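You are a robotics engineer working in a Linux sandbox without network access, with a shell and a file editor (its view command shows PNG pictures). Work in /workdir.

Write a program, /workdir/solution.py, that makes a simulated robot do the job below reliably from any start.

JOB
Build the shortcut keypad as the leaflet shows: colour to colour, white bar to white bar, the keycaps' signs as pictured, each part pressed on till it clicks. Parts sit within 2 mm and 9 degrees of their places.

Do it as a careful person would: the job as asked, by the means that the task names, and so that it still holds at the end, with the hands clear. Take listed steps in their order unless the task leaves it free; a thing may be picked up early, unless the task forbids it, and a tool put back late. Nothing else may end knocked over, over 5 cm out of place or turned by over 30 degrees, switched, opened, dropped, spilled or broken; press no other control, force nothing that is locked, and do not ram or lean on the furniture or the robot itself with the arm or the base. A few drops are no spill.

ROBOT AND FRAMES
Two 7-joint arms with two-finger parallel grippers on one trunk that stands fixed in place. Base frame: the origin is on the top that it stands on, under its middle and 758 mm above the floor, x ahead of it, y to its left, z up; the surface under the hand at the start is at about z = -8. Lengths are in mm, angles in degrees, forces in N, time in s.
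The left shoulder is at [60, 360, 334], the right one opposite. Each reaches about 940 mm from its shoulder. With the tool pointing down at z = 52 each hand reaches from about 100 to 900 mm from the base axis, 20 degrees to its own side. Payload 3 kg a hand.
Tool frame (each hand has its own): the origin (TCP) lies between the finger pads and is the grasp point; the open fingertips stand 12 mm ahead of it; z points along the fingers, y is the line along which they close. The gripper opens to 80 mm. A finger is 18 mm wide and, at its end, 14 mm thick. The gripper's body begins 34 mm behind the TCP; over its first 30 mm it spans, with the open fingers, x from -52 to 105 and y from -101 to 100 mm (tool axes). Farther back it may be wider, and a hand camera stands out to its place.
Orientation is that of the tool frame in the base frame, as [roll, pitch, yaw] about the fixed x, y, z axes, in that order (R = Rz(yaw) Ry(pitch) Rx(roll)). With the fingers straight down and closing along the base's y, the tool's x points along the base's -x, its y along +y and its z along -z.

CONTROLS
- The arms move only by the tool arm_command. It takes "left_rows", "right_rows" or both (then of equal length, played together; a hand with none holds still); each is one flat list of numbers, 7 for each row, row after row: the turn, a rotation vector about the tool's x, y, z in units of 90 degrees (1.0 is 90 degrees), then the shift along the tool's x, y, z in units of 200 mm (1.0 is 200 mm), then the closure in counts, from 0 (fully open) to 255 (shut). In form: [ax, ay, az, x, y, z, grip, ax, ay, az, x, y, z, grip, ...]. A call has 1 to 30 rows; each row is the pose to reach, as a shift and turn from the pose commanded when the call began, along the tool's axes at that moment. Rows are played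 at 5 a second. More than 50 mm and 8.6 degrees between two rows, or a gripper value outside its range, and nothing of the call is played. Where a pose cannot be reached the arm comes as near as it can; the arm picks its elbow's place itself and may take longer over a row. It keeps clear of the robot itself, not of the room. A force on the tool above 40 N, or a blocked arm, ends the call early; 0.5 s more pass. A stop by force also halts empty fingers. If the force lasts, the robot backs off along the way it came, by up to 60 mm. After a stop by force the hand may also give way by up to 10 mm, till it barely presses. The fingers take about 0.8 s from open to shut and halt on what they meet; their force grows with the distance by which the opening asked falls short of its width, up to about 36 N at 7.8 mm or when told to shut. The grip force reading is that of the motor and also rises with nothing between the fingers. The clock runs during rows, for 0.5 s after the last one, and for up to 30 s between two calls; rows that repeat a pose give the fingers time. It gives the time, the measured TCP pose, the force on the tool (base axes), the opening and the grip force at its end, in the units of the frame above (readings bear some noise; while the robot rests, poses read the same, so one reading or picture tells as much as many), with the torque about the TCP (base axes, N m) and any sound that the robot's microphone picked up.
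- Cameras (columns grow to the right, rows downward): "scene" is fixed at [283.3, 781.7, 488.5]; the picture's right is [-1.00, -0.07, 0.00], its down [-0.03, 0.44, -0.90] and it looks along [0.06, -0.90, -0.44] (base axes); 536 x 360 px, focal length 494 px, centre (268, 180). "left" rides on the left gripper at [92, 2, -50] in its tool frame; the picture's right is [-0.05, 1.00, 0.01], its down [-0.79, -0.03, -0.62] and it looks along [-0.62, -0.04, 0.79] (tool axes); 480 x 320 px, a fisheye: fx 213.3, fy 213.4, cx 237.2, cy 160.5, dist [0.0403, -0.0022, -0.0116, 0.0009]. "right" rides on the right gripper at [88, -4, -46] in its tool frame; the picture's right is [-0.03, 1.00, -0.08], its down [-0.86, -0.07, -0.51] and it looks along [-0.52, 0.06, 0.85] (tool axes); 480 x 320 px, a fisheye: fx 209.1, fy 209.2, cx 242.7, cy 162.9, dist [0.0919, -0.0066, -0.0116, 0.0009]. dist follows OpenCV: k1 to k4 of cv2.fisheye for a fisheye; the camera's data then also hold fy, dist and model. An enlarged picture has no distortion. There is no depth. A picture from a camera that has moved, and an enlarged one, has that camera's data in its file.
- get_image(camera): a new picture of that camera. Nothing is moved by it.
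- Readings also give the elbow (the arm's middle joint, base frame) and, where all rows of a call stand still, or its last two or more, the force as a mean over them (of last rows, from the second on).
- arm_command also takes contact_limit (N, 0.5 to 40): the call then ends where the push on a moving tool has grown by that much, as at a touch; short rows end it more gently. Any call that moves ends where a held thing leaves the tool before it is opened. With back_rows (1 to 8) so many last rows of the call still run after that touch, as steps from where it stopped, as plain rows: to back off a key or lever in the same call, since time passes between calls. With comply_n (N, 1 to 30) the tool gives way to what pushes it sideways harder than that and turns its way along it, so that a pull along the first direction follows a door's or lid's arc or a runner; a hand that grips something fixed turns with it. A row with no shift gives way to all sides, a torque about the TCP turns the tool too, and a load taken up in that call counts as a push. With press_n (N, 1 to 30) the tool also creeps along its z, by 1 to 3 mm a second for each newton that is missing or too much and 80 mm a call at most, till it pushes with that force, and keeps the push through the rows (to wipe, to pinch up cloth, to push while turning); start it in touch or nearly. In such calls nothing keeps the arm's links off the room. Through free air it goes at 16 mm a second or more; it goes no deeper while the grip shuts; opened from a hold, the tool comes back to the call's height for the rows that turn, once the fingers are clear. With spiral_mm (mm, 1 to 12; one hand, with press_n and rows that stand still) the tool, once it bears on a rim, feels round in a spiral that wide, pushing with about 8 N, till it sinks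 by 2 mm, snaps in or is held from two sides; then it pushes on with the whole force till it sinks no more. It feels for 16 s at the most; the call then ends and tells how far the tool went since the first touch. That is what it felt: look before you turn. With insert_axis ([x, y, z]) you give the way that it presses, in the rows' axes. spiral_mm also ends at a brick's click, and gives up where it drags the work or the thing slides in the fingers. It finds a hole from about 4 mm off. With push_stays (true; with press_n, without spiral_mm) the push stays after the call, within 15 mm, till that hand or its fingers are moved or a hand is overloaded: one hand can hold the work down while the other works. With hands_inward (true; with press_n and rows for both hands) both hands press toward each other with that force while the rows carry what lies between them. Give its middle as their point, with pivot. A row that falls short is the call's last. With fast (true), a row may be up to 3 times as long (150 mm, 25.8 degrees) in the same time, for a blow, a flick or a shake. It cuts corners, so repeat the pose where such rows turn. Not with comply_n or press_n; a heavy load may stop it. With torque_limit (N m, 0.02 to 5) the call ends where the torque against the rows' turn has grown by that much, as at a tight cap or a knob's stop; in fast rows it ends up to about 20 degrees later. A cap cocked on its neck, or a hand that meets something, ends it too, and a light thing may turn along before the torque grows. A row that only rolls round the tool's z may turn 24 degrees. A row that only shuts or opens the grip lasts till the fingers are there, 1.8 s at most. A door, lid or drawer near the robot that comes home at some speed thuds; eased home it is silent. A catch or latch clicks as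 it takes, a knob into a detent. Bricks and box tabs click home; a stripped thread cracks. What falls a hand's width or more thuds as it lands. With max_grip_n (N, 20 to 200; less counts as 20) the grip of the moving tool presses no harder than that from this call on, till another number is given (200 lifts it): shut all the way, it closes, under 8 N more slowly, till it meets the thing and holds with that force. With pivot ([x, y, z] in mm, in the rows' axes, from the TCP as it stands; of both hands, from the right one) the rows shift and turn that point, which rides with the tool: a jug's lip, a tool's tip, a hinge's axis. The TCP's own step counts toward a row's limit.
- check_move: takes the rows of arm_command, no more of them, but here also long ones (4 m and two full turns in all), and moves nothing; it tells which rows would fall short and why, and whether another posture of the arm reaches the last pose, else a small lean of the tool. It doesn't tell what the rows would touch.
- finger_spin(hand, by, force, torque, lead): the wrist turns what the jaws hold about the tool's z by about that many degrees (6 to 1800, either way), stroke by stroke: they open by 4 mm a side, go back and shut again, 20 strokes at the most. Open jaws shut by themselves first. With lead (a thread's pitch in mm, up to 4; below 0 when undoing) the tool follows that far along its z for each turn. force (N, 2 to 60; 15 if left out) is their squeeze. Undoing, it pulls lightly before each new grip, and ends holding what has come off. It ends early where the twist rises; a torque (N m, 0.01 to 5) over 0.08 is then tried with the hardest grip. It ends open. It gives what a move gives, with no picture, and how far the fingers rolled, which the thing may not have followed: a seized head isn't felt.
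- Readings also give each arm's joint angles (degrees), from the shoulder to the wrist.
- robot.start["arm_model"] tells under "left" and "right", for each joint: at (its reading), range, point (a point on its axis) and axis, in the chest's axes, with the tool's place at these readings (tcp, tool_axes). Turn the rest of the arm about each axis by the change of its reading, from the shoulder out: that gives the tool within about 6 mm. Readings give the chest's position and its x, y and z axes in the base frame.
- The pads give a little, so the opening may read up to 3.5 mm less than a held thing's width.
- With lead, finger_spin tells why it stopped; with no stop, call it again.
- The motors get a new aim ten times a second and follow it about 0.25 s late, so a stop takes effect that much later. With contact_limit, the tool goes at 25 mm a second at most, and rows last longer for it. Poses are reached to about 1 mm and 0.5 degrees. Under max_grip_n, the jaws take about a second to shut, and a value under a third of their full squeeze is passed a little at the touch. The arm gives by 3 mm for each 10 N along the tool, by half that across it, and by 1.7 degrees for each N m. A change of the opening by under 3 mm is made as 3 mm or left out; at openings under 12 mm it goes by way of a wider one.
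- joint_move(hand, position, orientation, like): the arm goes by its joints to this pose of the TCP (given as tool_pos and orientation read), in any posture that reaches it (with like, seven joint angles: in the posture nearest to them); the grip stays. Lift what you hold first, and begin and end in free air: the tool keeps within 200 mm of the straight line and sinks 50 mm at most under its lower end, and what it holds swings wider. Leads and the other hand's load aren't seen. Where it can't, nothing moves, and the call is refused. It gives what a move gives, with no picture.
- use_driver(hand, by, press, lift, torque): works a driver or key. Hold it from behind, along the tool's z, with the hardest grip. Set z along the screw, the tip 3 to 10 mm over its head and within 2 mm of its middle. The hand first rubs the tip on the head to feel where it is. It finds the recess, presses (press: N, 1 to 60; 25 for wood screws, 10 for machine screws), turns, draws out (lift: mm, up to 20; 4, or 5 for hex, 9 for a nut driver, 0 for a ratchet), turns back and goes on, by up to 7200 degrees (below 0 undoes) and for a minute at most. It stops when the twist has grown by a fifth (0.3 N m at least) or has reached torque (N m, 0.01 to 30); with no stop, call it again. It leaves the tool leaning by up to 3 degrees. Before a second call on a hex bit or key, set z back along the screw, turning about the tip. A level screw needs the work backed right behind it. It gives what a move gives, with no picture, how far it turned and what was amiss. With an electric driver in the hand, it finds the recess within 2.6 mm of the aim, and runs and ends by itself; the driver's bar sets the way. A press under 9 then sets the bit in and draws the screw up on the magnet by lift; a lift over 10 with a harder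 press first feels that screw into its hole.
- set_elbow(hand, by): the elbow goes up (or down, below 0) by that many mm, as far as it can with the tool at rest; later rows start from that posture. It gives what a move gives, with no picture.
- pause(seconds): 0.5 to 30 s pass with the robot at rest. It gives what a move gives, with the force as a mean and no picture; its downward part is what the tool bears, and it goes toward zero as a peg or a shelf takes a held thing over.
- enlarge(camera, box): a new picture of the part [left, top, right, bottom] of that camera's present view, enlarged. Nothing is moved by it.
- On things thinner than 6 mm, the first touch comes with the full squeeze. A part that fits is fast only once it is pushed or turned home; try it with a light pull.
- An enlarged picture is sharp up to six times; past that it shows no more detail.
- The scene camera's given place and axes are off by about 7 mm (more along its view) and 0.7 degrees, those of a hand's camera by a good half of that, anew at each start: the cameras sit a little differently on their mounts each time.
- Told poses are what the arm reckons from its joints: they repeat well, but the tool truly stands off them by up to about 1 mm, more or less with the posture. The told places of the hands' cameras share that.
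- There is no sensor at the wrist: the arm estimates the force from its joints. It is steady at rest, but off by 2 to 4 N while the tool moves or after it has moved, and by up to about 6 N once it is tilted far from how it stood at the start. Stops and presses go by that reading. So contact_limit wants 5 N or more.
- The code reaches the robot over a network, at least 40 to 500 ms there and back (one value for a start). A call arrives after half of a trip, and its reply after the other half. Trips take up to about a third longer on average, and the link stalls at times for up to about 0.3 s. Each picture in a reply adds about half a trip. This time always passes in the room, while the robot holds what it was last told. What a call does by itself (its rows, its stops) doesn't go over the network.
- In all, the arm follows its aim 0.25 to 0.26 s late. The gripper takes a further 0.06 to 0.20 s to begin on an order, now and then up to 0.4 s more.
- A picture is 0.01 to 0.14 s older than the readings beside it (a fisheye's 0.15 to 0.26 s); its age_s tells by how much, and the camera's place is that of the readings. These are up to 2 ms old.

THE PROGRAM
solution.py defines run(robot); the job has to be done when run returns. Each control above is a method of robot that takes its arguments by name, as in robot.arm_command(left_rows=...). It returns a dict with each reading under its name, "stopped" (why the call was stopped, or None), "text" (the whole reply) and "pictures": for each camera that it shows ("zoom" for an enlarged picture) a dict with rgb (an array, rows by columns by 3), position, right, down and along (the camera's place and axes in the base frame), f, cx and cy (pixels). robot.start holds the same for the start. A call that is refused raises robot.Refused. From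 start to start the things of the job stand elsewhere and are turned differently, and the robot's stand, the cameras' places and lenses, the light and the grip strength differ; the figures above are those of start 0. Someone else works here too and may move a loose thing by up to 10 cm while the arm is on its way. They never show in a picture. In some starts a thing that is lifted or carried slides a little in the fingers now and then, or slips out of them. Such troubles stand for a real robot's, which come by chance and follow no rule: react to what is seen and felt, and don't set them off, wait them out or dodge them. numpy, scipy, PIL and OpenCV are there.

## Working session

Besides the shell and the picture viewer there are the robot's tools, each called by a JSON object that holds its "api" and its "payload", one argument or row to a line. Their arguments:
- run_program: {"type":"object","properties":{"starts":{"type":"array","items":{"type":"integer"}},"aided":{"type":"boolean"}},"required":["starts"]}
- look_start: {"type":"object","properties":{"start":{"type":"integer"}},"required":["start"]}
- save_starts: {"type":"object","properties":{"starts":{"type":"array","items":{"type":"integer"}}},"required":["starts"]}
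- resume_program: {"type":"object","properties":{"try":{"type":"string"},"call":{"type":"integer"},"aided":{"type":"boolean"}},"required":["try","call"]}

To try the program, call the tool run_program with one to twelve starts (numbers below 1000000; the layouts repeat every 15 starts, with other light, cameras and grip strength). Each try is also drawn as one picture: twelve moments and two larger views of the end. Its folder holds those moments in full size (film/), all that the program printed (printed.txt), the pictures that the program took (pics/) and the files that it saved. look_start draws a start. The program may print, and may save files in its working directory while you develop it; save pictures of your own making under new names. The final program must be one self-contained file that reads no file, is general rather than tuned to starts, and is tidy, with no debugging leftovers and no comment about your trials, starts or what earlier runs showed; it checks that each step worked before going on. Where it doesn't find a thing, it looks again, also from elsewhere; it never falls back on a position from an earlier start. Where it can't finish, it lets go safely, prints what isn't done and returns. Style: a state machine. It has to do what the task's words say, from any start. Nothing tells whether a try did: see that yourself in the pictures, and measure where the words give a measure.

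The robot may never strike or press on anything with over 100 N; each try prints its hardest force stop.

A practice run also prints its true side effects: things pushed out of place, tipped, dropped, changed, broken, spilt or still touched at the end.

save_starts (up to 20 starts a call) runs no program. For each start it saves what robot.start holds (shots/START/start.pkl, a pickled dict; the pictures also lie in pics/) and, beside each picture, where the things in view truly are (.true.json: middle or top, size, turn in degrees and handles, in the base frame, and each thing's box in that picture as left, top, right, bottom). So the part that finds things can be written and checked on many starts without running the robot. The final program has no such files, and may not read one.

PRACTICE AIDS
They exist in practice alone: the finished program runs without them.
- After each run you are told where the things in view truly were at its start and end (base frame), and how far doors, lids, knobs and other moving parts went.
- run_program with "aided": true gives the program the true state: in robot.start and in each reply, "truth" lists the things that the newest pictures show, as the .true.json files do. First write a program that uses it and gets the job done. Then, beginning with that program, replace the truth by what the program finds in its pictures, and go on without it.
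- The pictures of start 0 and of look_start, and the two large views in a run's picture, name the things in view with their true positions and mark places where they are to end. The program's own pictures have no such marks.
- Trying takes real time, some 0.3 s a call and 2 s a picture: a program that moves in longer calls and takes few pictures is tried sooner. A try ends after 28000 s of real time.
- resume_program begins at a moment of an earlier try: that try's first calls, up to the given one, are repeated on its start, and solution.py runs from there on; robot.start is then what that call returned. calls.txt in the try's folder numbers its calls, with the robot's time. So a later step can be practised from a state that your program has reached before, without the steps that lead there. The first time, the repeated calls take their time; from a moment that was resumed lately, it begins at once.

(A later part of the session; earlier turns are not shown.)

```bash
cd /workdir && cat src/i_job.py
```

```text
# ---------------------------------------------------------------- the state machine

PATIENCE = 40
NUDGES = (0, 0, 0.7, -0.7, 0)
ROUNDED = 0.4  # by so much its rounded edges make a held keycap seem farther from the camera
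SLIDES = (0, 0, 35, -35)
TOUCH = 8


class Job:
    """Each state is a method that checks its own work and gives the next state; a Trouble leads to recover."""

    def __init__(self, robot):
        self.robot = robot
        self.arms = [Arm(robot, side) for side in ("left", "right")]
        self.bench = Bench()
        self.planner = Planner(self.bench, self.arms)
        self.plan = self.held = self.gripped = None
        self.attempt = []
        self.mapped = False
        self.rounds = self.looks = self.probes = self.pushes = self.surveys = self.slides = 0

    def run(self):
        state = self.park
        while state:
            try:
                state = state()
            except (Trouble, self.robot.Refused) as trouble:
                print(f"Setback in {state.__name__}: {trouble}")
                self.rounds += 1
                state = None if state == self.finish else self.recover if self.rounds <= PATIENCE else self.finish
        missing = [part.name for part in self.bench.parts if not part.seated]
        print("Not fitted: " + ", ".join(missing) if missing else "The keypad is built.")

    # Helpers

    def route(self, goal):
        """A way to the goal with the fingers, and what they hold, above all the parts."""
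        below = apply(self.held, self.plan.part.shape.corners)[:, 2].max() if self.arm.holding else FINGERTIP
        return self.planner.route(self.arm, goal, 450 if self.arm.pose[2, 3] > 600 else self.bench.level + HEADROOM + below)

    def relax(self, place=None):
        """Eases the arm, on the spot or on the way to a place, as far as the hand has room to sway."""
        hand_room, start = self.planner.hand_room, self.arm.pose
        floor = min(lowest(start) - 4, self.bench.level + HEADROOM + 16 * (place is None))
        enough = min(hand_room(start), 30) - 4
        self.arm.relax(start[:3, 3] if place is None else place, lambda tool: lowest(tool) > floor and hand_room(tool) > enough)

    def move(self, goal):
        stations = self.route(goal)
        if not stations and self.arm.cramped:
            self.loosen()
            stations = self.route(goal)
        if not stations:
            raise Trouble("no way leads there")
        self.arm.go(*stations)
        self.relax()

    def view_from(self, goals):
        """Travels to the first of these high poses that is free and in reach; tells whether there was one."""
        routes = (self.route(goal) for goal in goals if self.planner.hand_room(goal) > 20 and self.arm.reaches(goal))
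        stations = next(filter(None, routes), None)
        if stations:
            self.arm.go(*stations, slack=45)
            self.relax()
        return bool(stations)

    def loosen(self):
        """If the arm is cramped, takes the hand to where it can be eased; by the joints, if rows stall."""
        arm, start = self.arm, self.arm.pose
        places = [np.r_[arm.handy(place), max(start[2, 3], self.bench.level + 95) + higher]
                  for higher in (0, 100) for place in (start[:3, 3], self.bench.hub())]
        if arm.cramped and not self.view_from(frame(place - start[:3, 3]) @ start for place in places):
            for place in places:
                if arm.cramped:
                    self.relax(place)

    def use(self, arm):
        """Makes this arm the working one and parks the other."""
        self.arms[arm is self.arms[0]].park()
        self.arm = arm

    def overlook(self, target, distance, heading, tilt):
        """Takes the camera to look at the target from high up, as nearly so as the arm can."""
        self.loosen()
        if not self.arm.holding:
            self.arm.opening = 80
        choices = itertools.product((0, 25, -25), (0, 50, 100), (0, 12), (0, 60, -80))
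        if not self.view_from(self.arm.aimed(target + (ahead, 0, 0), distance + farther, heading + turn, tilt + lean)
                              for turn, ahead, lean, farther in choices):
            raise Trouble("no view from above is in reach")

    def withdraw(self):
        """Takes the hand high over the work, or as near to that as is handy."""
        self.overlook(np.r_[self.arm.handy(self.bench.hub()), self.bench.level], 380, 0, 28)

    def close_up(self, part, margin):
        return self.arm.look(around(self.bench.centre(part), norm(part.extent) / 2 + margin))

    def spot_case(self, tops):
        """Checks the likeliest places for the case in enlarged pictures."""
        bench = self.bench
        for _, guess in sorted((case for top in tops for case in top.cases()), key=lambda case: -case[0])[:5]:
            view = self.arm.look(around(guess[:3, 3], 85))
            pose, agreement = bench.find_case(view, guess, 22, range(-27, 28, 3))
            if agreement > SURE:
                bench.place_case(upright(view.on_level(view.project(pose[:3, 3]), bench.level), yaw_of(pose)))
                return True
        return False

    def spot_parts(self, wanted, overview):
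        """Checks the likeliest places for these parts in enlarged pictures; gives (part, merit, pose)."""
        bench, views, sightings = self.bench, [], []
        top, strays = TopView(overview, bench.level + 12), len(wanted) < 4
        taken = [overview.on_level(overview.project(bench.centre(part)), bench.level + 12)
                 for part in bench.parts if part.found and not part.seated]
        for part in wanted:
            spots = [(score - bench.doubt(part, pose[:3, 3]), pose[:3, 3]) for score, pose in top.parts(part)
                     if all(norm(pose[:3, 3] - other) > 10 for other in taken)]
            for score, spot in sorted(spots, key=lambda spot: -spot[0])[:4 if part.colour and not strays else 8]:
                view = next((v for v in views if v.shows(v.project(around(spot, part.extent[0]))).all()), None)
                if view is None:
                    view = self.arm.look(around(spot + np.clip(top.places.mean((0, 1)) - spot, -35, 35), 80))
                    views.append(view)
                guess = frame((*spot[:2], bench.floors()[0]))
                pose, agreement = bench.find_loose(view, part, guess, part.extent[0] / 2 + 2, strays)
                merit = agreement + (score - bench.doubt(part, spot)) / 2
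                if merit > SURE:
                    sightings.append((part, merit, pose))
                if strays and part.colour and min(merit, agreement) > CLEAR:
                    break
        return sightings

    def track_held(self):
        """Measures how the part sits in the fingers; unless it has slid, the grip's height counts too."""
        bench, part = self.bench, self.plan.part
        view = self.close_up(part, 6)
        pose, agreement = bench.find_held(view, part, self.held)
        if agreement < SURE * (0.7 if alike(pose, view.tool @ self.held, 1.2, 3) else 1):
            raise Trouble(f"the {part.name} is not seen in the fingers")
        sunk = (view.tool @ self.gripped - pose)[2, 3]
        part.pose = bench.levelled(view, part, pose, 0.6 * sunk * (abs(sunk) < 1))
        self.held = inv(view.tool) @ part.pose

    def case_view(self):
        """A picture of the part and of the case's marks near its seat."""
        bench, part = self.bench, self.plan.part
        marks = bench.case.shape.table[:, :3]
        marks = bench.points(bench.case.pose, marks[norm(marks - part.seat, axis=1) < (85 if part.round else 60)])
        return self.arm.look(np.vstack([marks, around(bench.centre(part), 20)]))

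    def goal(self):
        """The tool's pose once the held part is where the plan wants it."""
        plan = self.plan
        return (spun(self.bench.seat(plan.part), plan.yaw) if plan.rest is None else plan.rest) @ inv(self.held)

    def let_go(self):
        part = self.plan.part
        part.pose, self.gripped = self.arm.pose @ self.held, None
        self.arm.ease()
        self.arm.open(self.planner.finger_room(part, part.pose, inv(self.held))[0])
        self.lift()

    def lift(self):
        """Rises clear of the parts, and out of a steep lean, in which the wrist is near its end."""
        pose, z = self.arm.pose, self.bench.level + HEADROOM + FINGERTIP + 8
        if pose[2, 3] < z and tilt_of(pose @ DOWN) > 2 * LEAN:
            pose = tool_pose(pose[:3, 3], yaw_of(pose @ DOWN))
        self.arm.go(at_height(pose, max(pose[2, 3], z)), step=12, slack=10)

    # States

    def park(self):
        for arm in self.arms[::-1]:
            arm.park()
        return self.choose

    def choose(self):
        """Picks the next thing to do."""
        bench = self.bench
        part = next((part for part in bench.parts if not part.seated), None)
        self.rounds += 1
        if part is None or self.rounds > PATIENCE:
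            return self.finish
        if not bench.case.found:
            return self.scout if bench.case.pose is None else self.find_case
        if not self.mapped:
            return self.map_room
        if not self.arm.mount.calibrated:
            return self.calibrate
        if not bench.touched:
            return self.touch
        if self.slides < len(SLIDES) and norm(self.planner.case_shift()) > 8:
            self.plan = self.planner.case_handle(self.arm)
            if self.plan.cost < 10:
                return self.slide_case
        if not part.found:
            return self.survey
        self.plan = self.planner.best(part, self.arm)
        if self.plan.cost > UNSAFE:
            bench.give_up_place(part)
            self.planner.mishaps, self.mapped = [], self.rounds < PATIENCE / 2
            raise Trouble(f"there is no safe way to take the {part.name}")
        return self.approach if self.plan.arm is self.arm else self.change_arm

    def scout(self):
        """Looks over the whole desk for the case and the cluster of parts, and picks the arm for them."""
        bench = self.bench
        for side, x, y in ((0, 290, 80), (1, 290, -80), (0, 380, 200), (1, 380, -200)):
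            self.use(self.arms[side])
            self.arm.go(self.arm.aimed(np.array([x, y, 0]), 540, 0, 32))
            self.arm.relax(self.arm.pose[:3, 3])
            tops = [TopView(self.arm.look(disc(230, bench.level, x, across)), bench.level) for across in (-330, 0, 330)]
            if not self.spot_case(tops):
                continue
            spots = []
            for part in bench.parts[1:7]:
                seen = [spot for top in tops for spot in top.parts(part) if not alike(spot[1], bench.case.pose, 75, 180)]
                spots += sorted(seen, key=lambda spot: -spot[0])[:5]
            cluster = densest(spots, bench.centre(bench.case))
            for part in bench.parts:
                part.pose, part.expected = frame(cluster), cluster
            work = np.vstack([disc(100, 0, *cluster[:2])] + [bench.seat(part)[:3, 3] for part in bench.parts])
            self.use(min(self.arms, key=lambda arm: max(map(strain, arm.radius(work))) - arm.radius(work).min() / 1000))
            return self.choose
        print("The case was not found.")
        return self.finish

    def map_room(self):
        """Finds the tall things that the hand has to keep off."""
        bench, views = self.bench, []
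        target = bench.hub() + (120, -30, 0)
        for offset in ((30, 70, 0), (80, 0, 0), (30, -70, 0), (-10, 10, 0)):
            self.overlook(target + offset, 470, 0, 12)
            views.append(self.arm.look(oblong(440, 620, bench.level, target[0] + 60, target[1])))
        points = stereo_points(views)
        points = points[(points[:, 2] > bench.level + 34) & np.all([arm.radius(points) > 150 for arm in self.arms], 0)]
        points = points[cKDTree(points).query_ball_point(points, 8, return_length=True) >= 4]
        bench.room, self.mapped = np.unique(np.rint(points / 8), axis=0) * 8, True
        return self.choose

    def find_case(self):
        """Looks for the case around its last place."""
        bench = self.bench
        self.surveys += 1
        centre = bench.centre(bench.case)
        self.overlook((centre + bench.hub()) / 2, 400, (0, 35, -35)[self.surveys % 3], 26)
        if not self.spot_case([TopView(self.arm.look(around(centre, 220)), bench.level)]):
            raise Trouble("the case is not in view")
        return self.carry if self.arm.holding else self.choose

    def calibrate(self):
        """Views the case from all round, which shows how the camera truly sits and how large the kit is."""
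        arm, bench, sightings = self.arm, self.bench, []
        easy = bearing(bench.case.pose[:2, 3] - arm.shoulder) + arm.easy_heading
        arm.opening = 80
        for turn, tilt, distance in ((-120, 0, 250), (-70, 0, 150), (-20, 25, 270), (25, 15, 160), (75, 0, 150), (120, 0, 220)):
            if not self.view_from(arm.aimed(bench.case.pose[:3, 3], away, easy + turn, lean)
                                  for away, lean in ((distance, tilt), (150, 0), (250, 0), (330, 15))):
                continue
            view = arm.look(bench.points(bench.case.pose, 1.2 * MARKS))
            pose, agreement = bench.find_case(view, bench.case.pose, 15, (0, -2.5, 2.5))
            if agreement > SURE:
                sightings.append((view, bench.seen(view, pose)))
                bench.place_case(pose)
        bench.case.found = False
        if len(sightings) < 4:
            raise Trouble("the case was seen from too few sides")
        bench.calibrate(arm.mount, sightings)
        return self.choose

    def touch(self):
        """Feels the height of the case's top, which the pictures don't tell well."""
        arm, bench = self.arm, self.bench
        spots = bench.points(bench.case.pose, [(x, -18, CASE_TOP[0, 2]) for x in (-15, 15, 45)]) + (0, 0, FINGERTIP)
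        goal = min((tool_pose(spot, heading) for spot in spots for heading in range(0, 360, 30)),
                   key=lambda tool: self.planner.reach_cost(arm, tool))
        self.attempt = [Mishap(arm, goal, 40, 6)]
        arm.open(0)
        self.move(raised(goal, 10))
        for _ in range(12):
            before = arm.pose[2, 3]
            arm.rise(-2, step=0.4)
            if arm.force[2] > arm.unloaded[2] + 3 and arm.pose[2, 3] > before - 0.7:
                bench.correct_height(arm.mount, arm.pose[2, 3] - goal[2, 3])
                bench.touched = True
                self.lift()
                return self.choose
        bench.case.found = False
        raise Trouble("the case's top was not felt")

    def slide_case(self):
        """Draws the case to where all its seats can be reached; if something is in the way, aslant the next time."""
        arm, bench, plan = self.arm, self.bench, self.plan
        shift = apply(upright((0, 0, 1), SLIDES[self.slides]), self.planner.case_shift())
        self.slides += 1
        arm.opening = opening = self.planner.finger_room(plan.part, bench.seat(plan.part), plan.grasp)[0]
        self.move(at_height(bench.seat(plan.part) @ plan.grasp, bench.level + HEADROOM + FINGERTIP))
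        goal = raised(bench.seat(plan.part) @ plan.grasp, -5 * (not plan.part.seated))
        if arm.rise(goal[2, 3] - arm.pose[2, 3], contact_limit=TOUCH):
            raise Trouble("the way down to the case is blocked")
        arm.open(0)
        start = arm.pose
        arm.play(arm.path(frame(shift) @ start, frame(shift) @ start, step=4), contact_limit=12)
        bench.place_case(frame((*(arm.pose - start)[:2, 3], 0)) @ bench.case.pose)
        bench.case.found = False
        arm.open(opening)
        self.lift()
        return self.choose

    def survey(self):
        """Looks from above for the parts whose places aren't known, from another side each time; at last for all anew."""
        bench, sightings = self.bench, []
        anew = self.surveys >= 6 or not len(self.planner.tray)
        lost = [part for part in bench.parts if not part.seated and (anew or not part.found)]
        bench.share_out(lost, sightings)
        for _ in range(3):
            wanted = [part for part in lost if not part.found]
            if not wanted or lost[0].found and not anew:
                break
            centre = np.r_[wanted[0].expected[:2], bench.level]
            self.overlook(centre, 380, (0, 35, -35)[self.surveys % 3], 28)
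            overview = self.arm.look(disc(170 + 30 * (self.surveys % 4), bench.level, *centre[:2]))
            sightings += self.spot_parts(wanted, overview)
            bench.share_out(lost, sightings)
            self.surveys += 1
        if not len(self.planner.tray):
            if sum(part.found for part in bench.parts) < 10:
                bench.share_out(lost, [])
                raise Trouble("most parts are not in view")
            bench.find_board(overview)
            self.planner.lay_out_tray()
        return self.choose

    def change_arm(self):
        self.withdraw()
        self.use(self.plan.arm)
        self.withdraw()
        return self.choose

    def approach(self):
        """Measures the part from above and again from right over it."""
        arm, bench, part, grasp = self.arm, self.bench, self.plan.part, self.plan.grasp
        self.held, self.probes, self.pushes = inv(grasp), 0, 0
        looks, self.looks = self.looks + 1, 0
        self.attempt = [Mishap(arm, part.pose @ grasp, 6, 6), Mishap(arm, part.pose @ grasp, 180, 1)]
        self.loosen()
        arm.opening, planned = self.planner.finger_room(part, part.pose, grasp)[0], part.pose
        for far in (True, False):
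            goal = at_height(part.pose @ grasp, bench.level + HEADROOM + FINGERTIP)
            if not far:
                self.move(goal)
            elif not self.view_from(raised(goal, 50) @ frame((-ahead, 0, 0)) for ahead in (50, 25, 0)):
                self.move(goal)
            view = self.close_up(part, 22 if far else 4)
            pose, agreement = bench.find_again(view, part, 18 if far else 3)
            confirmed = alike(pose, planned, 5, 12)
            if agreement < (SURE if confirmed or looks < 3 else CLEAR):
                bench.give_up_place(part)
                raise Trouble(f"the {part.name} is not where it was")
            part.pose, part.expected = pose, pose[:3, 3]
            if not confirmed:
                self.looks = looks
                return self.choose
        if alike(pose, bench.seat(part), 15, 180):
            bench.track_case(self.case_view(), 10)
        return self.grip if bench.stand_off(view, part, pose) is None else self.check

    def grip(self):
        arm, part, grasp = self.arm, self.plan.part, self.plan.grasp
        goal, opening = part.pose @ grasp, arm.opening
        if not self.route(self.goal()):
            self.attempt = [Mishap(arm, self.goal(), 6, 6), Mishap(arm, goal, 6, 2)]
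            raise Trouble(f"the {part.name} can't be carried there with this grasp")
        self.attempt = [Mishap(arm, goal, 6, 3), Mishap(arm, self.goal(), 20, 1.5)]
        arm.centre(goal, 0.6)
        arm.rise(goal[2, 3] - arm.pose[2, 3], contact_limit=TOUCH)
        if arm.pose[2, 3] > goal[2, 3] + 1.5:
            self.attempt = [Mishap(arm, spun(goal, turn), 26, 4) for turn in (0, 180)]
            raise Trouble(f"the way down to the {part.name} is blocked")
        arm.grip(self.planner.width(part, grasp))
        if part.tipped and not arm.holding:
            arm.grip(part.extent.min())
        if not arm.holding:
            arm.open(opening)
            if part.tipped:
                self.bench.give_up_place(part)
            raise Trouble(f"the fingers missed the {part.name}")
        self.held = self.gripped = inv(arm.pose) @ part.pose
        self.lift()
        return self.carry if self.plan.rest is None else self.set_down

    def carry(self):
        """Takes the part high over its seat and makes sure of it and of the case."""
        arm, part = self.arm, self.plan.part
        self.move(raised(self.goal(), HEADROOM - part.seat[2]))
        if not arm.holding:
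            raise Trouble(f"the {part.name} has left the fingers")
        part.pose = arm.pose @ self.held
        self.bench.track_case(self.case_view(), 6)
        self.track_held()
        if not alike(self.held, inv(self.plan.grasp), 7, 20):
            raise Trouble(f"the {part.name} has slid too far")
        return self.align

    def align(self):
        """Lines the part up just over its seat; after a miss, a little nearer or farther, which pictures tell least."""
        arm, part = self.arm, self.plan.part
        for _ in range(3):
            goal = raised(self.goal(), part.travel + 1.6)
            arm.go(at_height(goal, max(arm.pose[2, 3], goal[2, 3])), goal, step=10)
            part.pose = arm.pose @ self.held
            self.bench.track_case(self.case_view(), 3)
            self.track_held()
            if alike(raised(self.goal(), part.travel + 1.6), arm.pose, 1.5, 2):
                aim = frame((self.goal() @ self.held - part.pose)[:3, 3]) @ arm.pose
                arm.centre(aim @ frame((NUDGES[self.probes] - ROUNDED * (part.kind == "keycap"), 0, 0)), 0.25)
                return self.insert
        raise Trouble(f"the {part.name} does not stay in line")

    def insert(self):
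        """Lowers the part lightly into its seat, giving way to the bevels; the last try feels round for the way in."""
        arm, part = self.arm, self.plan.part
        entered, arm.clicked = self.goal()[2, 3] + part.entry, False
        self.probes += 1
        last = self.probes == len(NUDGES)
        arm.rise(entered - 1.2 - arm.pose[2, 3])
        for _ in range(4):
            if arm.pose[2, 3] > entered:
                arm.rise(-np.clip((arm.unloaded[2] + TOUCH - arm.force[2]) / STIFFNESS, 0, 0.6), arm.give)
        if last and arm.pose[2, 3] > entered:
            arm.feel()
        if arm.clicked or arm.pose[2, 3] <= entered:
            return self.press
        arm.ease()
        arm.rise(2)
        if last or not arm.holding:
            raise Trouble(f"the {part.name} does not go in")
        return self.align

    def press(self):
        """Presses the part on, with the hardest grip where its shape bears that."""
        arm = self.arm
        if self.plan.part.kind != "keycap":
            arm.opening = 0
        arm.press(24, self.goal()[2, 3] - 1.2)
        self.let_go()
        return self.check

    def check(self):
        """Sees whether the part sits."""
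        bench, part = self.bench, self.plan.part
        part.pose, part.expected = bench.seat(part), bench.seat(part)[:3, 3]
        bench.track_case(self.case_view(), 8)
        view = self.close_up(part, 7)
        fits = [bench.settle(view, part, raised(bench.seat(part), height), (2, 2, 2, 0.1, 0.1, 3), (0.7, 0.5, 0.4, 0.4))
                for height in np.arange(0, part.travel, 0.8)]
        pose, agreement = max(fits, key=lambda fit: fit[1])
        height = bench.stand_off(view, part, pose)
        if agreement < (0.9 if self.arm.clicked else 1.2) * SURE or height is None:
            raise Trouble(f"the {part.name} is not seen on its seat")
        part.pose = raised(bench.seat(part), height)
        if height > (0.9 if self.arm.clicked else 0.5 if self.pushes else -9):
            return self.push
        part.seated, part.pose = True, bench.seat(part)
        self.rounds = self.surveys = 0
        self.planner.mishaps, self.attempt, bench.decoys = [], [], []
        return self.choose

    def push(self):
        """Presses on the part's top with the shut fingers, with the other tip each time."""
        arm, bench, part = self.arm, self.bench, self.plan.part
        self.pushes += 1
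        if self.pushes > 3:
            raise Trouble(f"the {part.name} does not click")
        top = bench.points(at_height(bench.seat(part), part.pose[2, 3]), (0, 0, part.shape.table[:, 2].max()))
        tips = apply(arm.pose, [(np.clip(-40 * arm.pose[2, 0], -7.5, 7.5), side * (-1) ** self.pushes, FINGERTIP) for side in (4, -4)])
        goal = min((frame(top - tip) @ arm.pose for tip in tips), key=lambda tool: max(self.planner.reach_cost(arm, tool), 3))
        arm.opening = 0
        arm.go(arm.pose, raised(goal, 8))
        arm.open(0)
        arm.clicked = False
        arm.rise(-10)
        arm.press(35, arm.pose[2, 3] - part.travel)
        self.lift()
        arm.open(30)
        return self.check

    def set_down(self):
        """Leaves the held part at the plan's resting place; if it touches early there and elsewhere, it has slid."""
        arm, goal = self.arm, self.goal()
        self.probes += 1 + (tilt_of(self.plan.rest) > TIPPED)
        self.attempt = [Mishap(arm, goal, 20, 4)]
        self.move(raised(goal, 16))
        arm.rise(-16.3, contact_limit=TOUCH)
        if arm.pose[2, 3] > goal[2, 3] + 2.4 * self.probes:
            raise Trouble(f"something lies under the {self.plan.part.name}")
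        self.let_go()
        return self.choose

    def recover(self):
        """Gets the hand clear and empty."""
        arm, plan = self.arm, self.plan
        if self.bench.case.pose is None:
            return self.park
        self.planner.mishaps, self.attempt = self.planner.mishaps + self.attempt, []
        with suppress(Trouble):
            self.lift()
        if arm.holding:
            if not self.bench.case.found and self.rounds < PATIENCE / 2:
                return self.find_case
            self.plan = self.planner.resting(arm, plan.part, inv(self.held), self.planner.free_spots(plan.part))
            return self.set_down
        if self.gripped is not None:
            plan.part.expected, plan.part.found, self.gripped = arm.pose[:3, 3], False, None
        return self.choose

    def finish(self):
        """Lets go of anything held and takes the hand well clear."""
        arm = self.arm
        if arm.holding:
            arm.rise(self.bench.level - 20 - arm.pose[2, 3], contact_limit=TOUCH)
            arm.open(arm.gap + 8)
        arm.rise(max(self.bench.level + 110 - arm.pose[2, 3], 0), step=20)
        if self.bench.case.pose is not None:
            self.withdraw()


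def run(robot):
    Job(robot).run()
```

```bash
cd /workdir && cat src/f_arm.py src/g_bench.py
```

```text
# ---------------------------------------------------------------- arms

DOWN = np.diag([-1.0, 1.0, -1.0, 1.0])
FINGERTIP = 12.0
WRIST = 207.0
STIFFNESS = 3.3


def tool_pose(position, heading, tilt=0.0):
    """Fingers down, the camera looking toward heading; a tilt turns its look further down."""
    return upright(position, heading) @ frame(turn=(0, tilt, 0)) @ DOWN


class Trouble(Exception):
    """A step did not work out."""


class Linkage:
    """An arm's joints: where they put the tool, and which postures leave it free to move on."""

    SPARE = np.array([30, 20, 30, 7, 30, 15, 25])

    def __init__(self, model, chest):
        self.axes, self.points, self.zero = np.array(model["axis"]), np.add(model["point"], chest), np.array(model["at"])
        self.low, self.high = np.transpose(model["range"])
        self.tool = frame(np.add(model["tcp"], chest))
        self.tool[:3, :3] = np.transpose(model["tool_axes"])

    def place(self, joints):
        pose = np.eye(4)
        for axis, point, angle in zip(self.axes, self.points, joints - self.zero):
            pose = pose @ frame(point, axis * angle) @ frame(-point)
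        return pose @ self.tool

    def cramps(self, joints):
        """How near each joint is to its end, how far the upper arm is wound round and how far it leans aside."""
        nearness = np.maximum(1 - np.minimum(joints - self.low, self.high - joints) / self.SPARE, 0)
        return np.r_[3 * nearness ** 2, joints[2] / 70, joints[1] * np.sin(np.radians(joints[2])) / 20]

    def eased(self, tool, seed, pull):
        """The easiest posture for this pose of the tool; the stronger the pull, the nearer it stays to the seed."""
        def misfit(joints):
            error = inv(tool) @ self.place(joints)
            return np.r_[error[:3, 3] / 2, turn_of(error), self.cramps(joints), pull * (joints - seed)]

        return least_squares(misfit, seed, max_nfev=30).x

    def easier(self, joints, tool, free):
        """A clearly easier posture for this pose, if there is one on whose way the tool sways only where it is free."""
        cramp = norm(self.cramps(joints))
        if cramp < 0.6:
            return None
        outward = self.axes[0, 2] * bearing(tool[:3, 3] - self.points[0])
        postures = [self.eased(tool, np.r_[outward, 10, 0, 150, side, 30, joints[6]], 0) for side in (-30, 30)]
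        postures += [self.eased(tool, joints, pull) for pull in (0.004, 0.012, 0.03, 0.06)]
        postures = [posture for posture in postures if norm(self.cramps(posture)) < cramp - 0.3]
        postures.sort(key=lambda posture: norm(self.cramps(posture)) + norm(posture - joints) / 500)
        return next((posture for posture in postures if all(free(self.place(way)) for way in np.linspace(joints, posture, 9))), None)


class Arm:
    def __init__(self, robot, side):
        self.robot, self.side = robot, side
        self.reading = robot.start
        self.linkage = Linkage(robot.start["arm_model"][side], robot.start["chest position"])
        self.root = self.linkage.points[0]
        self.shoulder = self.root[:2]
        self.wrist_sense = np.sign(self.linkage.axes[6, 2])
        self.easy_heading = (self.linkage.low[6] + self.linkage.high[6]) / 2 * self.wrist_sense
        self.lens = robot.start["pictures"][side]
        self.mount = Mount(inv(self.pose) @ camera_pose(self.lens))
        self.opening, self.unloaded = self.gap, self.force
        self.clicked = self.holding = False

    @property
    def pose(self):
        pose = frame(self.reading[self.side + "_tool_pos"])
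        pose[:3, :3] = Rotation.from_euler("xyz", self.reading[self.side + "_orientation"], degrees=True).as_matrix()
        return pose

    @property
    def gap(self):
        return self.reading[self.side + "_finger_gap"]

    @property
    def joints(self):
        return np.array(self.reading[self.side + "_joint angles"], float)

    @property
    def cramped(self):
        return norm(self.linkage.cramps(self.joints)) > 1.3

    @property
    def force(self):
        return np.array(self.reading[self.side + "_wrist_force"])

    @property
    def give(self):
        """The step aside that takes off a push from the side."""
        push = (self.force - self.unloaded)[:2]
        return 0.13 * max(norm(push) - 0.7, 0) * unit(push)

    def radius(self, point):
        return norm(point[..., :2] - self.shoulder, axis=-1)

    def handy(self, point):
        """The nearest place (x, y) over which the hand can rise and turn freely."""
        return self.shoulder + unit(point[:2] - self.shoulder) * np.clip(self.radius(point), 350, 600)

    def slack(self, tool):
        """By how much (mm) this pose lies within reach, neither too near the shoulder nor too far from it."""
        x, y, z = apply(inv(tool), self.root) + (0, 0, WRIST)
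        return min(norm((x, y, z * (2.2 if z < 0 else 1.5))) - 280, 660 - np.hypot(np.hypot(x, y) - 88, z))

    def twist(self, pose):
        """How far the wrist is turned from the middle of its range at this pose."""
        return wrap(yaw_of(pose @ DOWN) - bearing(pose[:2, 3] - self.shoulder) - self.easy_heading)

    def path(self, *stations, step=35.0, turn=8.0):
        """Poses from here through the stations, within the wrist's range and clear of the arm's own foot."""
        twist = self.joints[6] * self.wrist_sense - self.easy_heading
        ends, poses = [], []
        for pose in (self.pose,) + stations:
            change = wrap(self.twist(pose) - twist)
            twist = self.twist(pose) if ends and abs(change) > 20 else twist + change
            heading = bearing(pose[:2, 3] - self.shoulder) + self.easy_heading + twist
            ends.append(np.r_[pose[:3, 3], heading, turn_of(upright((0, 0, 0), -heading) @ pose @ DOWN)])
        for start, end in zip(ends, ends[1:]):
            span = end - start
            count = int(max(norm(span[:3]) / step, norm(span[3:]) / turn)) + 1
            closest = min(self.radius(start), self.radius(end), 300)
            for now in start + np.outer(np.arange(1, count + 1) / count, span):
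                now[:2] = self.shoulder + unit(now[:2] - self.shoulder) * max(self.radius(now), closest)
                poses.append(upright(now[:3], now[3]) @ frame(turn=now[4:]) @ DOWN)
        return poses

    def rows(self, poses):
        back, closure = inv(self.pose), round(255 * (1 - np.clip(self.opening, 0, 80) / 80))
        numbers, last = [], np.zeros(3)
        for step in back @ np.array(poses):
            turn = turn_of(step)
            last = min(turn, turn - 360 * unit(turn), key=lambda either: norm(either - last))
            numbers += [float(v) for v in (*last / 90, *step[:3, 3] / 200, closure)]
        return {self.side + "_rows": numbers}

    def note(self, reading):
        self.reading = reading
        self.clicked |= any(word in str(reading.get("heard")) for word in ("snap", "click"))
        self.holding &= self.gap > self.opening + 0.5 and "left the tool" not in str(reading["stopped"])

    def play(self, poses, **options):
        """Plays the poses as rows; gives the reason if they were stopped."""
        for first in range(0, len(poses) - 1, 29):
            self.note(self.robot.arm_command(**self.rows(poses[first:first + 30]), **options))
            if self.reading["stopped"]:
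                break
        return self.reading["stopped"]

    def reaches(self, *stations):
        """Whether the arm can pass through these poses from where it is."""
        poses = self.path(*stations)
        try:
            return "short" not in self.robot.check_move(**self.rows(poses[::-(len(poses) // 30 + 1)][::-1]))["text"]
        except self.robot.Refused:
            return False

    def go(self, *stations, step=35.0, slack=4):
        """Moves through free air by way of these poses and settles at the last, within slack mm and degrees."""
        goal = stations[-1]
        for way in (stations, (goal,)):
            stopped = self.play(self.path(*way, goal, step=step))
            if stopped:
                raise Trouble(stopped)
            if alike(self.pose, goal, slack, slack):
                self.unloaded = self.force
                return
            if not alike(self.pose, goal, 20, 10):
                break
        raise Trouble("the arm fell short of its pose")

    def relax(self, place, free=lambda tool: True):
        """Eases the posture, with the tool ending at this place, as rows wind the arm up and stall at the ends of its joints."""
        goal = frame(place - self.pose[:3, 3]) @ self.pose
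        for _ in range(4):
            before = self.joints
            offset = self.pose @ inv(self.linkage.place(before))
            like = self.linkage.easier(before, inv(offset) @ goal, lambda tool: free(offset @ tool))
            if like is None:
                break
            with suppress(self.robot.Refused):
                self.note(self.robot.joint_move(hand=self.side, position=place.tolist(),
                                                orientation=self.reading[self.side + "_orientation"], like=like.tolist()))
            if norm(self.joints - like) > norm(before - like) / 2:
                break

    def centre(self, goal, tolerance):
        """Brings the tool right over the goal by little hops, as the joints stick at small moves and then overshoot."""
        for hop in range(8):
            error = np.r_[(self.pose - goal)[:2, 3], 0]
            if norm(error) < tolerance + 0.05 * hop:
                break
            over = frame(0.45 * error * (hop > 0)) @ at_height(goal, self.pose[2, 3])
            self.go(raised(over, 2), over)

    def rise(self, by, aside=(0, 0), step=None, **options):
        """Goes up (or down) in short rows; gives the reason of a stop."""
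        end = frame((*aside, by)) @ self.pose
        return self.play(self.path(end, end, step=step or max(1.0, abs(by) / 8)), **options)

    def feel(self):
        """Feels round for the way in, and pushes in lightly."""
        self.play([self.pose] * 6, press_n=12, spiral_mm=2, insert_axis=[float(v) for v in -self.pose[2, :3]])

    def press(self, force, lowest):
        """Pushes straight down, harder by steps, till something clicks or this force or height is reached; then eases off."""
        given = np.zeros(2)
        for _ in range(13):
            missing = force - self.force[2]
            if self.clicked or missing < 2 or self.pose[2, 3] < lowest:
                break
            given += self.give
            if self.rise(-np.clip(missing, 4, 7) / STIFFNESS, self.give):
                break
        self.ease(-given)

    def ease(self, back=(0, 0)):
        """Takes the push off, with this step back from giving way."""
        for aside in (back, (0, 0), (0, 0)):
            if self.force[2] > self.unloaded[2] + 4.5:
                self.rise((self.force[2] - self.unloaded[2] - 1) / STIFFNESS, aside)

    def open(self, opening):
        self.opening, self.holding = opening, False
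        self.play([self.pose] * 2)

    def grip(self, width):
        """Closes no further than a firm hold takes, so that nothing is squeezed out of the fingers."""
        self.open(0.79 * width)
        self.holding = self.opening + 0.8 < self.gap < width + 2

    def look(self, points):
        """An enlarged picture that shows these points."""
        local = apply(inv(self.pose @ self.mount.true), points)
        local[:, 2] = np.maximum(local[:, 2], 0.5 * norm(local[:, :2], axis=1))
        lens, size = self.lens, np.array(self.lens["rgb"].shape[1::-1])
        matrix = np.array([[lens["f"], 0, lens["cx"]], [0, lens["fy"], lens["cy"]], [0, 0, 1]])
        pixels = cv2.fisheye.projectPoints(local[None], np.zeros(3), np.zeros(3), matrix,
                                           np.array(lens["dist"], float))[0][0]
        low = np.clip(pixels.min(0), 0, size - 40)
        high = np.clip(pixels.max(0), low + 40, size)
        reply = self.robot.enlarge(camera=self.side, box=[int(v) for v in (*low, *high)])
        return View(reply["pictures"]["zoom"], self.mount, self.gap)

    def aimed(self, target, distance, heading, tilt):
        """The tool pose at which the camera looks at the target from this distance."""
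        camera = tool_pose((0, 0, 0), heading, tilt) @ self.mount.true
        return tool_pose(target - camera[:3, 3] - distance * camera[:3, 2], heading, tilt)

    def park(self):
        """Goes high over the shoulder, out of the other arm's way."""
        parked = tool_pose((self.shoulder[0] + 150, self.shoulder[1], 700), 0)
        if not alike(self.pose, parked, 60, 60):
            high = tool_pose((*self.handy(self.pose[:3, 3]), 520), yaw_of(self.pose @ DOWN))
            for station in (high, parked):
                self.go(station, slack=100)
                self.relax(self.pose[:3, 3])


# ---------------------------------------------------------------- what is known of the desk

SURE, CLEAR = 0.5, 0.75
RESTING = (5, 5, 3, 0.1, 0.1, 10)
LYING = (5, 5, 3, 0.7, 0.7, 10)
LOOSE = (5, 5, 5, 3, 3, 5)
LEANING = (4, 4, 4, 10, 10, 10)


def best(fits):
    return max(fits, key=lambda fit: fit[1])


class Bench:
    def __init__(self):
        self.case, self.board = Thing("case", case_shape()), Thing("board", board_shape())
        self.parts = leaflet_steps()
        self.size = 1.0
        self.level = 15.0
        self.touched = False
        self.room = np.zeros((0, 3))
        self.decoys, self.certain = [], None
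        self.paints = {colour: chroma_of(colour) for colour in SOCKETS}

    def points(self, pose, nominal):
        return apply(pose, np.multiply(nominal, self.size))

    def centre(self, thing):
        return self.points(thing.pose, thing.middle)

    def seat(self, part):
        return self.case.pose @ frame(part.seat * self.size)

    def floors(self):
        return self.level + self.size * np.array(FLOORS)

    def floor_under(self, point, margin):
        """The height of the board's or the case's top if the point lies over it, or within the margin of it; else of the desk."""
        for thing, z in zip((self.board, self.case), self.floors()):
            if thing.pose is None or (abs(apply(inv(thing.pose), point) / self.size - thing.middle) < thing.extent / 2 + margin)[:2].all():
                return z
        return self.floors().min()

    def underside(self, part, pose):
        return self.points(pose, part.shape.corners)[:, 2].min() - part.shape.corners[:, 2].min()

    def laid(self, part, attitude, place):
        """The pose in which the part, turned as the attitude is, rests with its middle over the place."""
        x, y, _ = self.points(attitude, part.middle)
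        return frame(np.subtract(place, (x, y, self.underside(part, attitude)))) @ attitude

    def on_desk(self, part, pose):
        return self.underside(part, pose) < self.floors().min() + 6

    def walls(self):
        return np.vstack([self.points(thing.pose, walls) for thing, walls in ((self.case, CASE_WALLS), (self.board, BOARD_WALLS))
                          if thing.pose is not None])

    def hub(self):
        """The middle of the work."""
        places = np.array([self.centre(thing) for thing in self.parts + [self.case]])
        return (places.min(0) + places.max(0)) / 2

    def place_case(self, pose):
        self.case.pose, self.case.found = upright(pose[:3, 3], yaw_of(pose)), True
        for part in self.parts:
            if part.seated:
                part.pose = self.seat(part)

    def seen(self, view, pose):
        return inv(view.camera) @ pose @ scaled(self.size)

    def blockers(self, view, thing):
        """The fingers and the other parts in the view."""
        others = [part for part in self.parts if part.found and part is not thing
                  and view.shows(view.project(self.centre(part)), -250)]
        return [(finger_shape(view.gap), inv(view.mount.true))] + [(p.shape, self.seen(view, p.pose)) for p in others]

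    def settle(self, view, thing, guess, spread, reaches=(1.2, 0.7, 0.4, 0.4)):
        """The pose near the guess that fits the view, and how well (0 to 1)."""
        pivot, idle = guess[:3, 3], guess[:3, 2] * thing.round

        def moved(x):
            return frame(pivot + x[:3], x[3:] - idle * (idle @ x[3:])) @ frame(-pivot) @ guess

        x, (agreement,) = refine([(view, thing.shape, self.blockers(view, thing))],
                                 lambda x: [self.seen(view, moved(x))], np.zeros(6), spread, reaches)
        return moved(x), agreement

    def find(self, view, thing, guesses, reach, spread, tries=1, grain=0.7):
        """Like settle, for the best of many guesses that may be up to reach mm off; a tie goes to the first guess."""
        ranked = search(view, thing.shape, [self.seen(view, guess) for guess in guesses], reach, grain,
                        self.blockers(view, thing))
        starts = []
        for _, index, shift in ranked:
            if len(starts) < tries and not any(alike(guesses[index], start, np.inf, 40)
                                               and abs(tilt_of(guesses[index]) - tilt_of(start)) < 5 for start in starts):
                middle = self.points(guesses[index], thing.shape.table[:, :3].mean(0))
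                starts.append(frame(view.on_level(view.project(middle) + shift, middle[2]) - middle) @ guesses[index])
        fits = [self.settle(view, thing, start, spread, (1.7 * grain, grain, 0.5, 0.4)) for start in starts]
        fits.append(self.settle(view, thing, guesses[0], spread, (0.7, 0.5, 0.4)))
        return max(fits, key=lambda fit: fit[1] + 0.04 * alike(fit[0], guesses[0], np.inf, 20))

    def levelled(self, view, thing, pose, by):
        """The pose moved along the line of sight till it is higher by this much."""
        middle = self.points(pose, thing.shape.table[:, :3].mean(0))
        sight = middle - view.camera[:3, 3]
        return frame(sight * by / sight[2]) @ pose

    def grounded(self, view, part, pose):
        """The pose put on the floor under it, or on another, if the view leaves that much doubt about its height."""
        middle, underside = self.points(pose, part.middle), self.underside(part, pose)
        error = self.floor_under(middle, 0) - underside
        if abs(error) > 0.02 * norm(middle - view.camera[:3, 3]):
            error = min(self.floors() - underside, key=abs)
            error *= abs(error) < 1.8 or self.on_desk(part, pose)
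        return self.levelled(view, part, pose, error)

    def fathom(self, view, part, pose, spread):
        """Settles the part from several distances, which its outline tells least; a knob, whose rims lie close, also from aside."""
        starts = [self.levelled(view, part, pose, by) for by in (0, -0.8, 0.8, -1.8, 1.8)]
        starts += [frame(aside) @ pose for aside in disc(0.9, 0, sides=6) if part.round]
        return best(self.settle(view, part, start, spread, (0.8, 0.6, 0.4, 0.4)) for start in starts)

    def find_loose(self, view, part, last, reach, may_have_fallen=True):
        """The part near its last pose: standing at that height, unless it fits far better lying or on another floor."""
        turns = [(0, 0, yaw_of(last) + wrap(turn, part.period)) for turn in range(0, part.period, 7)]
        on_end = [frame(turn=turn) for turn in (turns[:1] + [(180, 0, 0)] * may_have_fallen if part.round else turns)]
        ways = [(on_end, RESTING, 4, 0), (part.lying, LYING, 12, 0.05), ([last] + part.leaning, LEANING, 6, 0.15)]
        height, fits = self.underside(part, last), [(last, 0)]
        heights = [height] + [z for z in self.floors() if abs(z - height) > 1]
        for (attitudes, spread, tries, handicap), z in itertools.product(ways, heights):
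            x, y, _ = self.points(self.levelled(view, part, last, z - height), part.middle)
            guesses = [self.laid(part, attitude, (x, y, z)) for attitude in attitudes]
            pose, agreement = self.find(view, part, guesses, reach, spread, tries)
            if agreement > 0.6 * SURE:
                pose, agreement = self.fathom(view, part, pose, spread)
            fits.append((pose, agreement - handicap - self.flaws(view, part, pose)))
            if fits[-1][1] > CLEAR or not may_have_fallen:
                break
        pose, agreement = best(fits)
        pose = self.grounded(view, part, pose) if may_have_fallen else self.levelled(view, part, pose, height - pose[2, 3])
        if tilt_of(pose) < TIPPED:
            return upright(pose[:3, 3], yaw_of(pose)), agreement
        rolls = range(0, 360, 180 if part.kind == "display" else 90)
        return min((spun(pose, roll) for roll in rolls), key=lambda same: norm(turn_of(inv(last) @ same))), agreement

    def find_again(self, view, part, reach):
        """Like find_loose; but a pose that was seen clearly holds against a view in which the part is dim or half hidden."""
        pose, agreement = self.find_loose(view, part, part.pose, reach)
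        if agreement > CLEAR - 0.05:
            self.certain = pose
        elif part.pose is self.certain and not (agreement > SURE and alike(pose, part.pose, 5, 12)):
            if self.settle(view, part, part.pose, LYING)[1] > max(agreement, SURE) - 0.2:
                return part.pose, CLEAR
        return pose, agreement

    def find_held(self, view, part, held):
        """The part in the fingers, in which it may have slid and swung from its pose held."""
        fits = [self.settle(view, part, view.tool @ held, LOOSE)]
        if fits[0][1] < CLEAR + 0.1:
            pads = frame((0, 0, FINGERTIP - 2))
            fits += [self.settle(view, part, view.tool @ pads @ frame((x, 0, z), (0, swing, 0)) @ inv(pads) @ held, LOOSE)
                     for x in (-4, -2, 0, 2, 4) for z in (0, 2.5) for swing in (-18, -9, 0, 9, 18)]
        return self.fathom(view, part, best(fits)[0], LOOSE)

    def flaws(self, view, part, pose):
        """What it costs a fit that much of the part is out of sight, that its hue is not that of its socket,
        that it is sunk or afloat, or that another part is in plain sight at its place."""
        outline = Outline(view, part.shape, self.seen(view, pose), self.blockers(view, part))
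        middle, underside = self.points(pose, part.middle), self.underside(part, pose)
        cost = 2 * max(0.6 - outline.in_sight, 0)
        if part.colour:
            chroma, wanted = outline.chroma(part.colour), self.paints[part.colour]
            cost += (norm(chroma - wanted * np.clip(chroma @ wanted / (wanted @ wanted), 0.4, 2)) / 0.6) ** 2
        if self.board.pose is not None:
            cost += np.clip((self.floor_under(middle, -3) - 7 - underside) / 20, 0, 0.4)
            cost += np.clip((underside - 11 - self.floor_under(middle, 5)) / 40, 0, 0.15)
        for other in self.parts:
            apart = norm(view.project(self.centre(other)) - view.project(middle)) / outline.px_per_mm
            if other.seated and apart < 10:
                _, (plain,) = refine([(view, other.shape, ())], lambda x: [self.seen(view, frame(x) @ other.pose)], np.zeros(3), (2, 2, 1))
                cost += max(plain - SURE, 0)
        return cost

    def give_up_place(self, part):
        part.found = False
        self.decoys.append(self.centre(part))

    def doubt(self, part, place):
        """What it costs a sighting to lie far from where the part should be, or where one has proved false."""
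        return (norm((place - part.expected)[:2]) / 400) ** 2 + 0.15 * sum(norm((place - d)[:2]) < 12 for d in self.decoys)

    def share_out(self, parts, sightings):
        """Gives each of the parts a place of its own from the sightings, (part, merit, pose), where there is one."""
        taken = [self.centre(other) for other in self.parts if other.found and other not in parts]
        places, merits, poses = [], np.zeros((len(parts), len(sightings))), {}
        for part, merit, pose in sorted(sightings, key=lambda sighting: sighting[1]):
            middle = self.points(pose, part.middle)
            if all(norm(middle - other) > 8 for other in taken):
                column = next((k for k, place in enumerate(places) if norm(middle - place) < 10), len(places))
                places[column:column + 1] = [middle]
                merits[parts.index(part), column], poses[part, column] = merit ** 2, pose
        columns = dict(zip(*linear_sum_assignment(-merits)))
        for row, part in enumerate(parts):
            part.found = (part, columns.get(row)) in poses
            part.pose = poses.get((part, columns.get(row)), part.pose)

    def find_board(self, view):
        """The board's outline round the parts that stand on it."""
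        middle, (length, width), yaw = cv2.minAreaRect(np.float32([part.pose[:2, 3] for part in self.parts if part.found]))
        guesses = [upright((*middle, self.floors()[0]), yaw + 90 * (length < width) + wrap(turn, 30)) for turn in range(30)]
        pose, agreement = self.find(view, self.board, guesses, 35, RESTING, grain=2.0)
        self.board.pose = at_height(pose, self.floors()[0]) if agreement > 0.8 * SURE else guesses[0]

    def find_case(self, view, guess, reach, yaws):
        """The case near a rough guess, whatever its distance."""
        sight = guess[:3, 3] - view.camera[:3, 3]
        guesses = [frame(sight * farther) @ spun(guess, yaw) for yaw in yaws for farther in np.linspace(-0.12, 0.12, 9)]
        pose, _ = self.find(view, self.case, guesses, reach, (20, 20, 20, 0.5, 0.5, 5), grain=1.2)
        return self.settle(view, self.case, pose, (20, 20, 20, 1, 1, 5))

    def track_case(self, view, reach):
        """Updates the case, and with it the camera's height, from a close view; it is lost if it isn't within reach mm."""
        pose, agreement = self.find(view, self.case, [at_height(self.case.pose, self.level)], reach, (3, 3, 0.15, 0.02, 0.02, 2))
        if agreement < SURE:
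            self.case.found = False
            raise Trouble("the case is not where it was")
        drift = 0.4 * np.clip(pose[2, 3] - self.level, -0.5, 0.5)
        view.mount.true = raised(view.mount.true, drift)
        self.place_case(raised(pose, -drift))

    def calibrate(self, mount, sightings):
        """Finds the camera's true mount and the case's pose and size from (view, the case in that camera's frame)."""
        views, guess, sample = [view for view, _ in sightings], self.case.pose, self.case.shape.table[::10, :3]
        spread = np.r_[4, 4, 4, 0.5, 0.5, 0.5, 15, 15, 15, 9, 5, [0.3, 0.3, 0.3, 0.05, 0.05, 0.05] * len(views)]

        def poses_of(x):
            case = guess @ upright(x[6:9], x[9]) @ scaled(1 + x[10] / 100)
            return [inv(view.tool @ frame(play[:3], play[3:]) @ mount.told @ frame(x[:3], x[3:6])) @ case
                    for view, play in zip(views, x[11:].reshape(-1, 6))]

        def misfit(x):
            offsets = [view.pixels(apply(pose, sample)) - view.pixels(apply(sighted, sample))
                       for pose, (view, sighted) in zip(poses_of(x), sightings)]
            return np.r_[3 * np.ravel(offsets), x / spread]

        x = least_squares(misfit, np.zeros(len(spread)), x_scale=spread, max_nfev=20).x
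        terms = [(view, self.case.shape, self.blockers(view, self.case)) for view in views]
        x, agreements = refine(terms, poses_of, x, spread, (0.6, 0.4))
        if min(agreements) < 0.8 * SURE or abs(x[11:]).max() > 1.5:
            raise Trouble("the views of the case disagree")
        mount.true, mount.calibrated = mount.told @ frame(x[:3], x[3:6]), True
        self.size = 1 + x[10] / 100
        self.place_case(guess @ upright(x[6:9], x[9]))
        outlines = [Outline(view, shape, pose, blockers) for (view, shape, blockers), pose in zip(terms, poses_of(x))]
        if self.touched:
            felt, self.level = self.level, self.case.pose[2, 3]
            self.correct_height(mount, felt - self.level)
        else:
            self.level = self.case.pose[2, 3]
            self.paints = {colour: np.median([outline.chroma(colour) for outline in outlines], 0) for colour in SOCKETS}

    def correct_height(self, mount, error):
        mount.true = raised(mount.true, -error)
        self.level += error
        self.place_case(raised(self.case.pose, error))

    def stand_off(self, view, part, pose):
        """How far a part seen at this pose has yet to go into its seat; None if it hasn't entered it."""
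        seat = self.seat(part)
        middle = self.points(pose, part.middle)
        sight, offset = unit(middle - view.camera[:3, 3]), middle - self.points(seat, part.middle)
        offset -= sight * np.clip(offset[:2] @ sight[:2] / (sight[:2] @ sight[:2]), -2.5, 2.5)
        turn = inv(seat) @ pose
        turned = max(tilt_of(turn), 0 if part.round else abs(wrap(yaw_of(turn), part.period)))
        return offset[2] if norm(offset[:2]) < 1.2 and turned < 8 and offset[2] < part.entry else None
```

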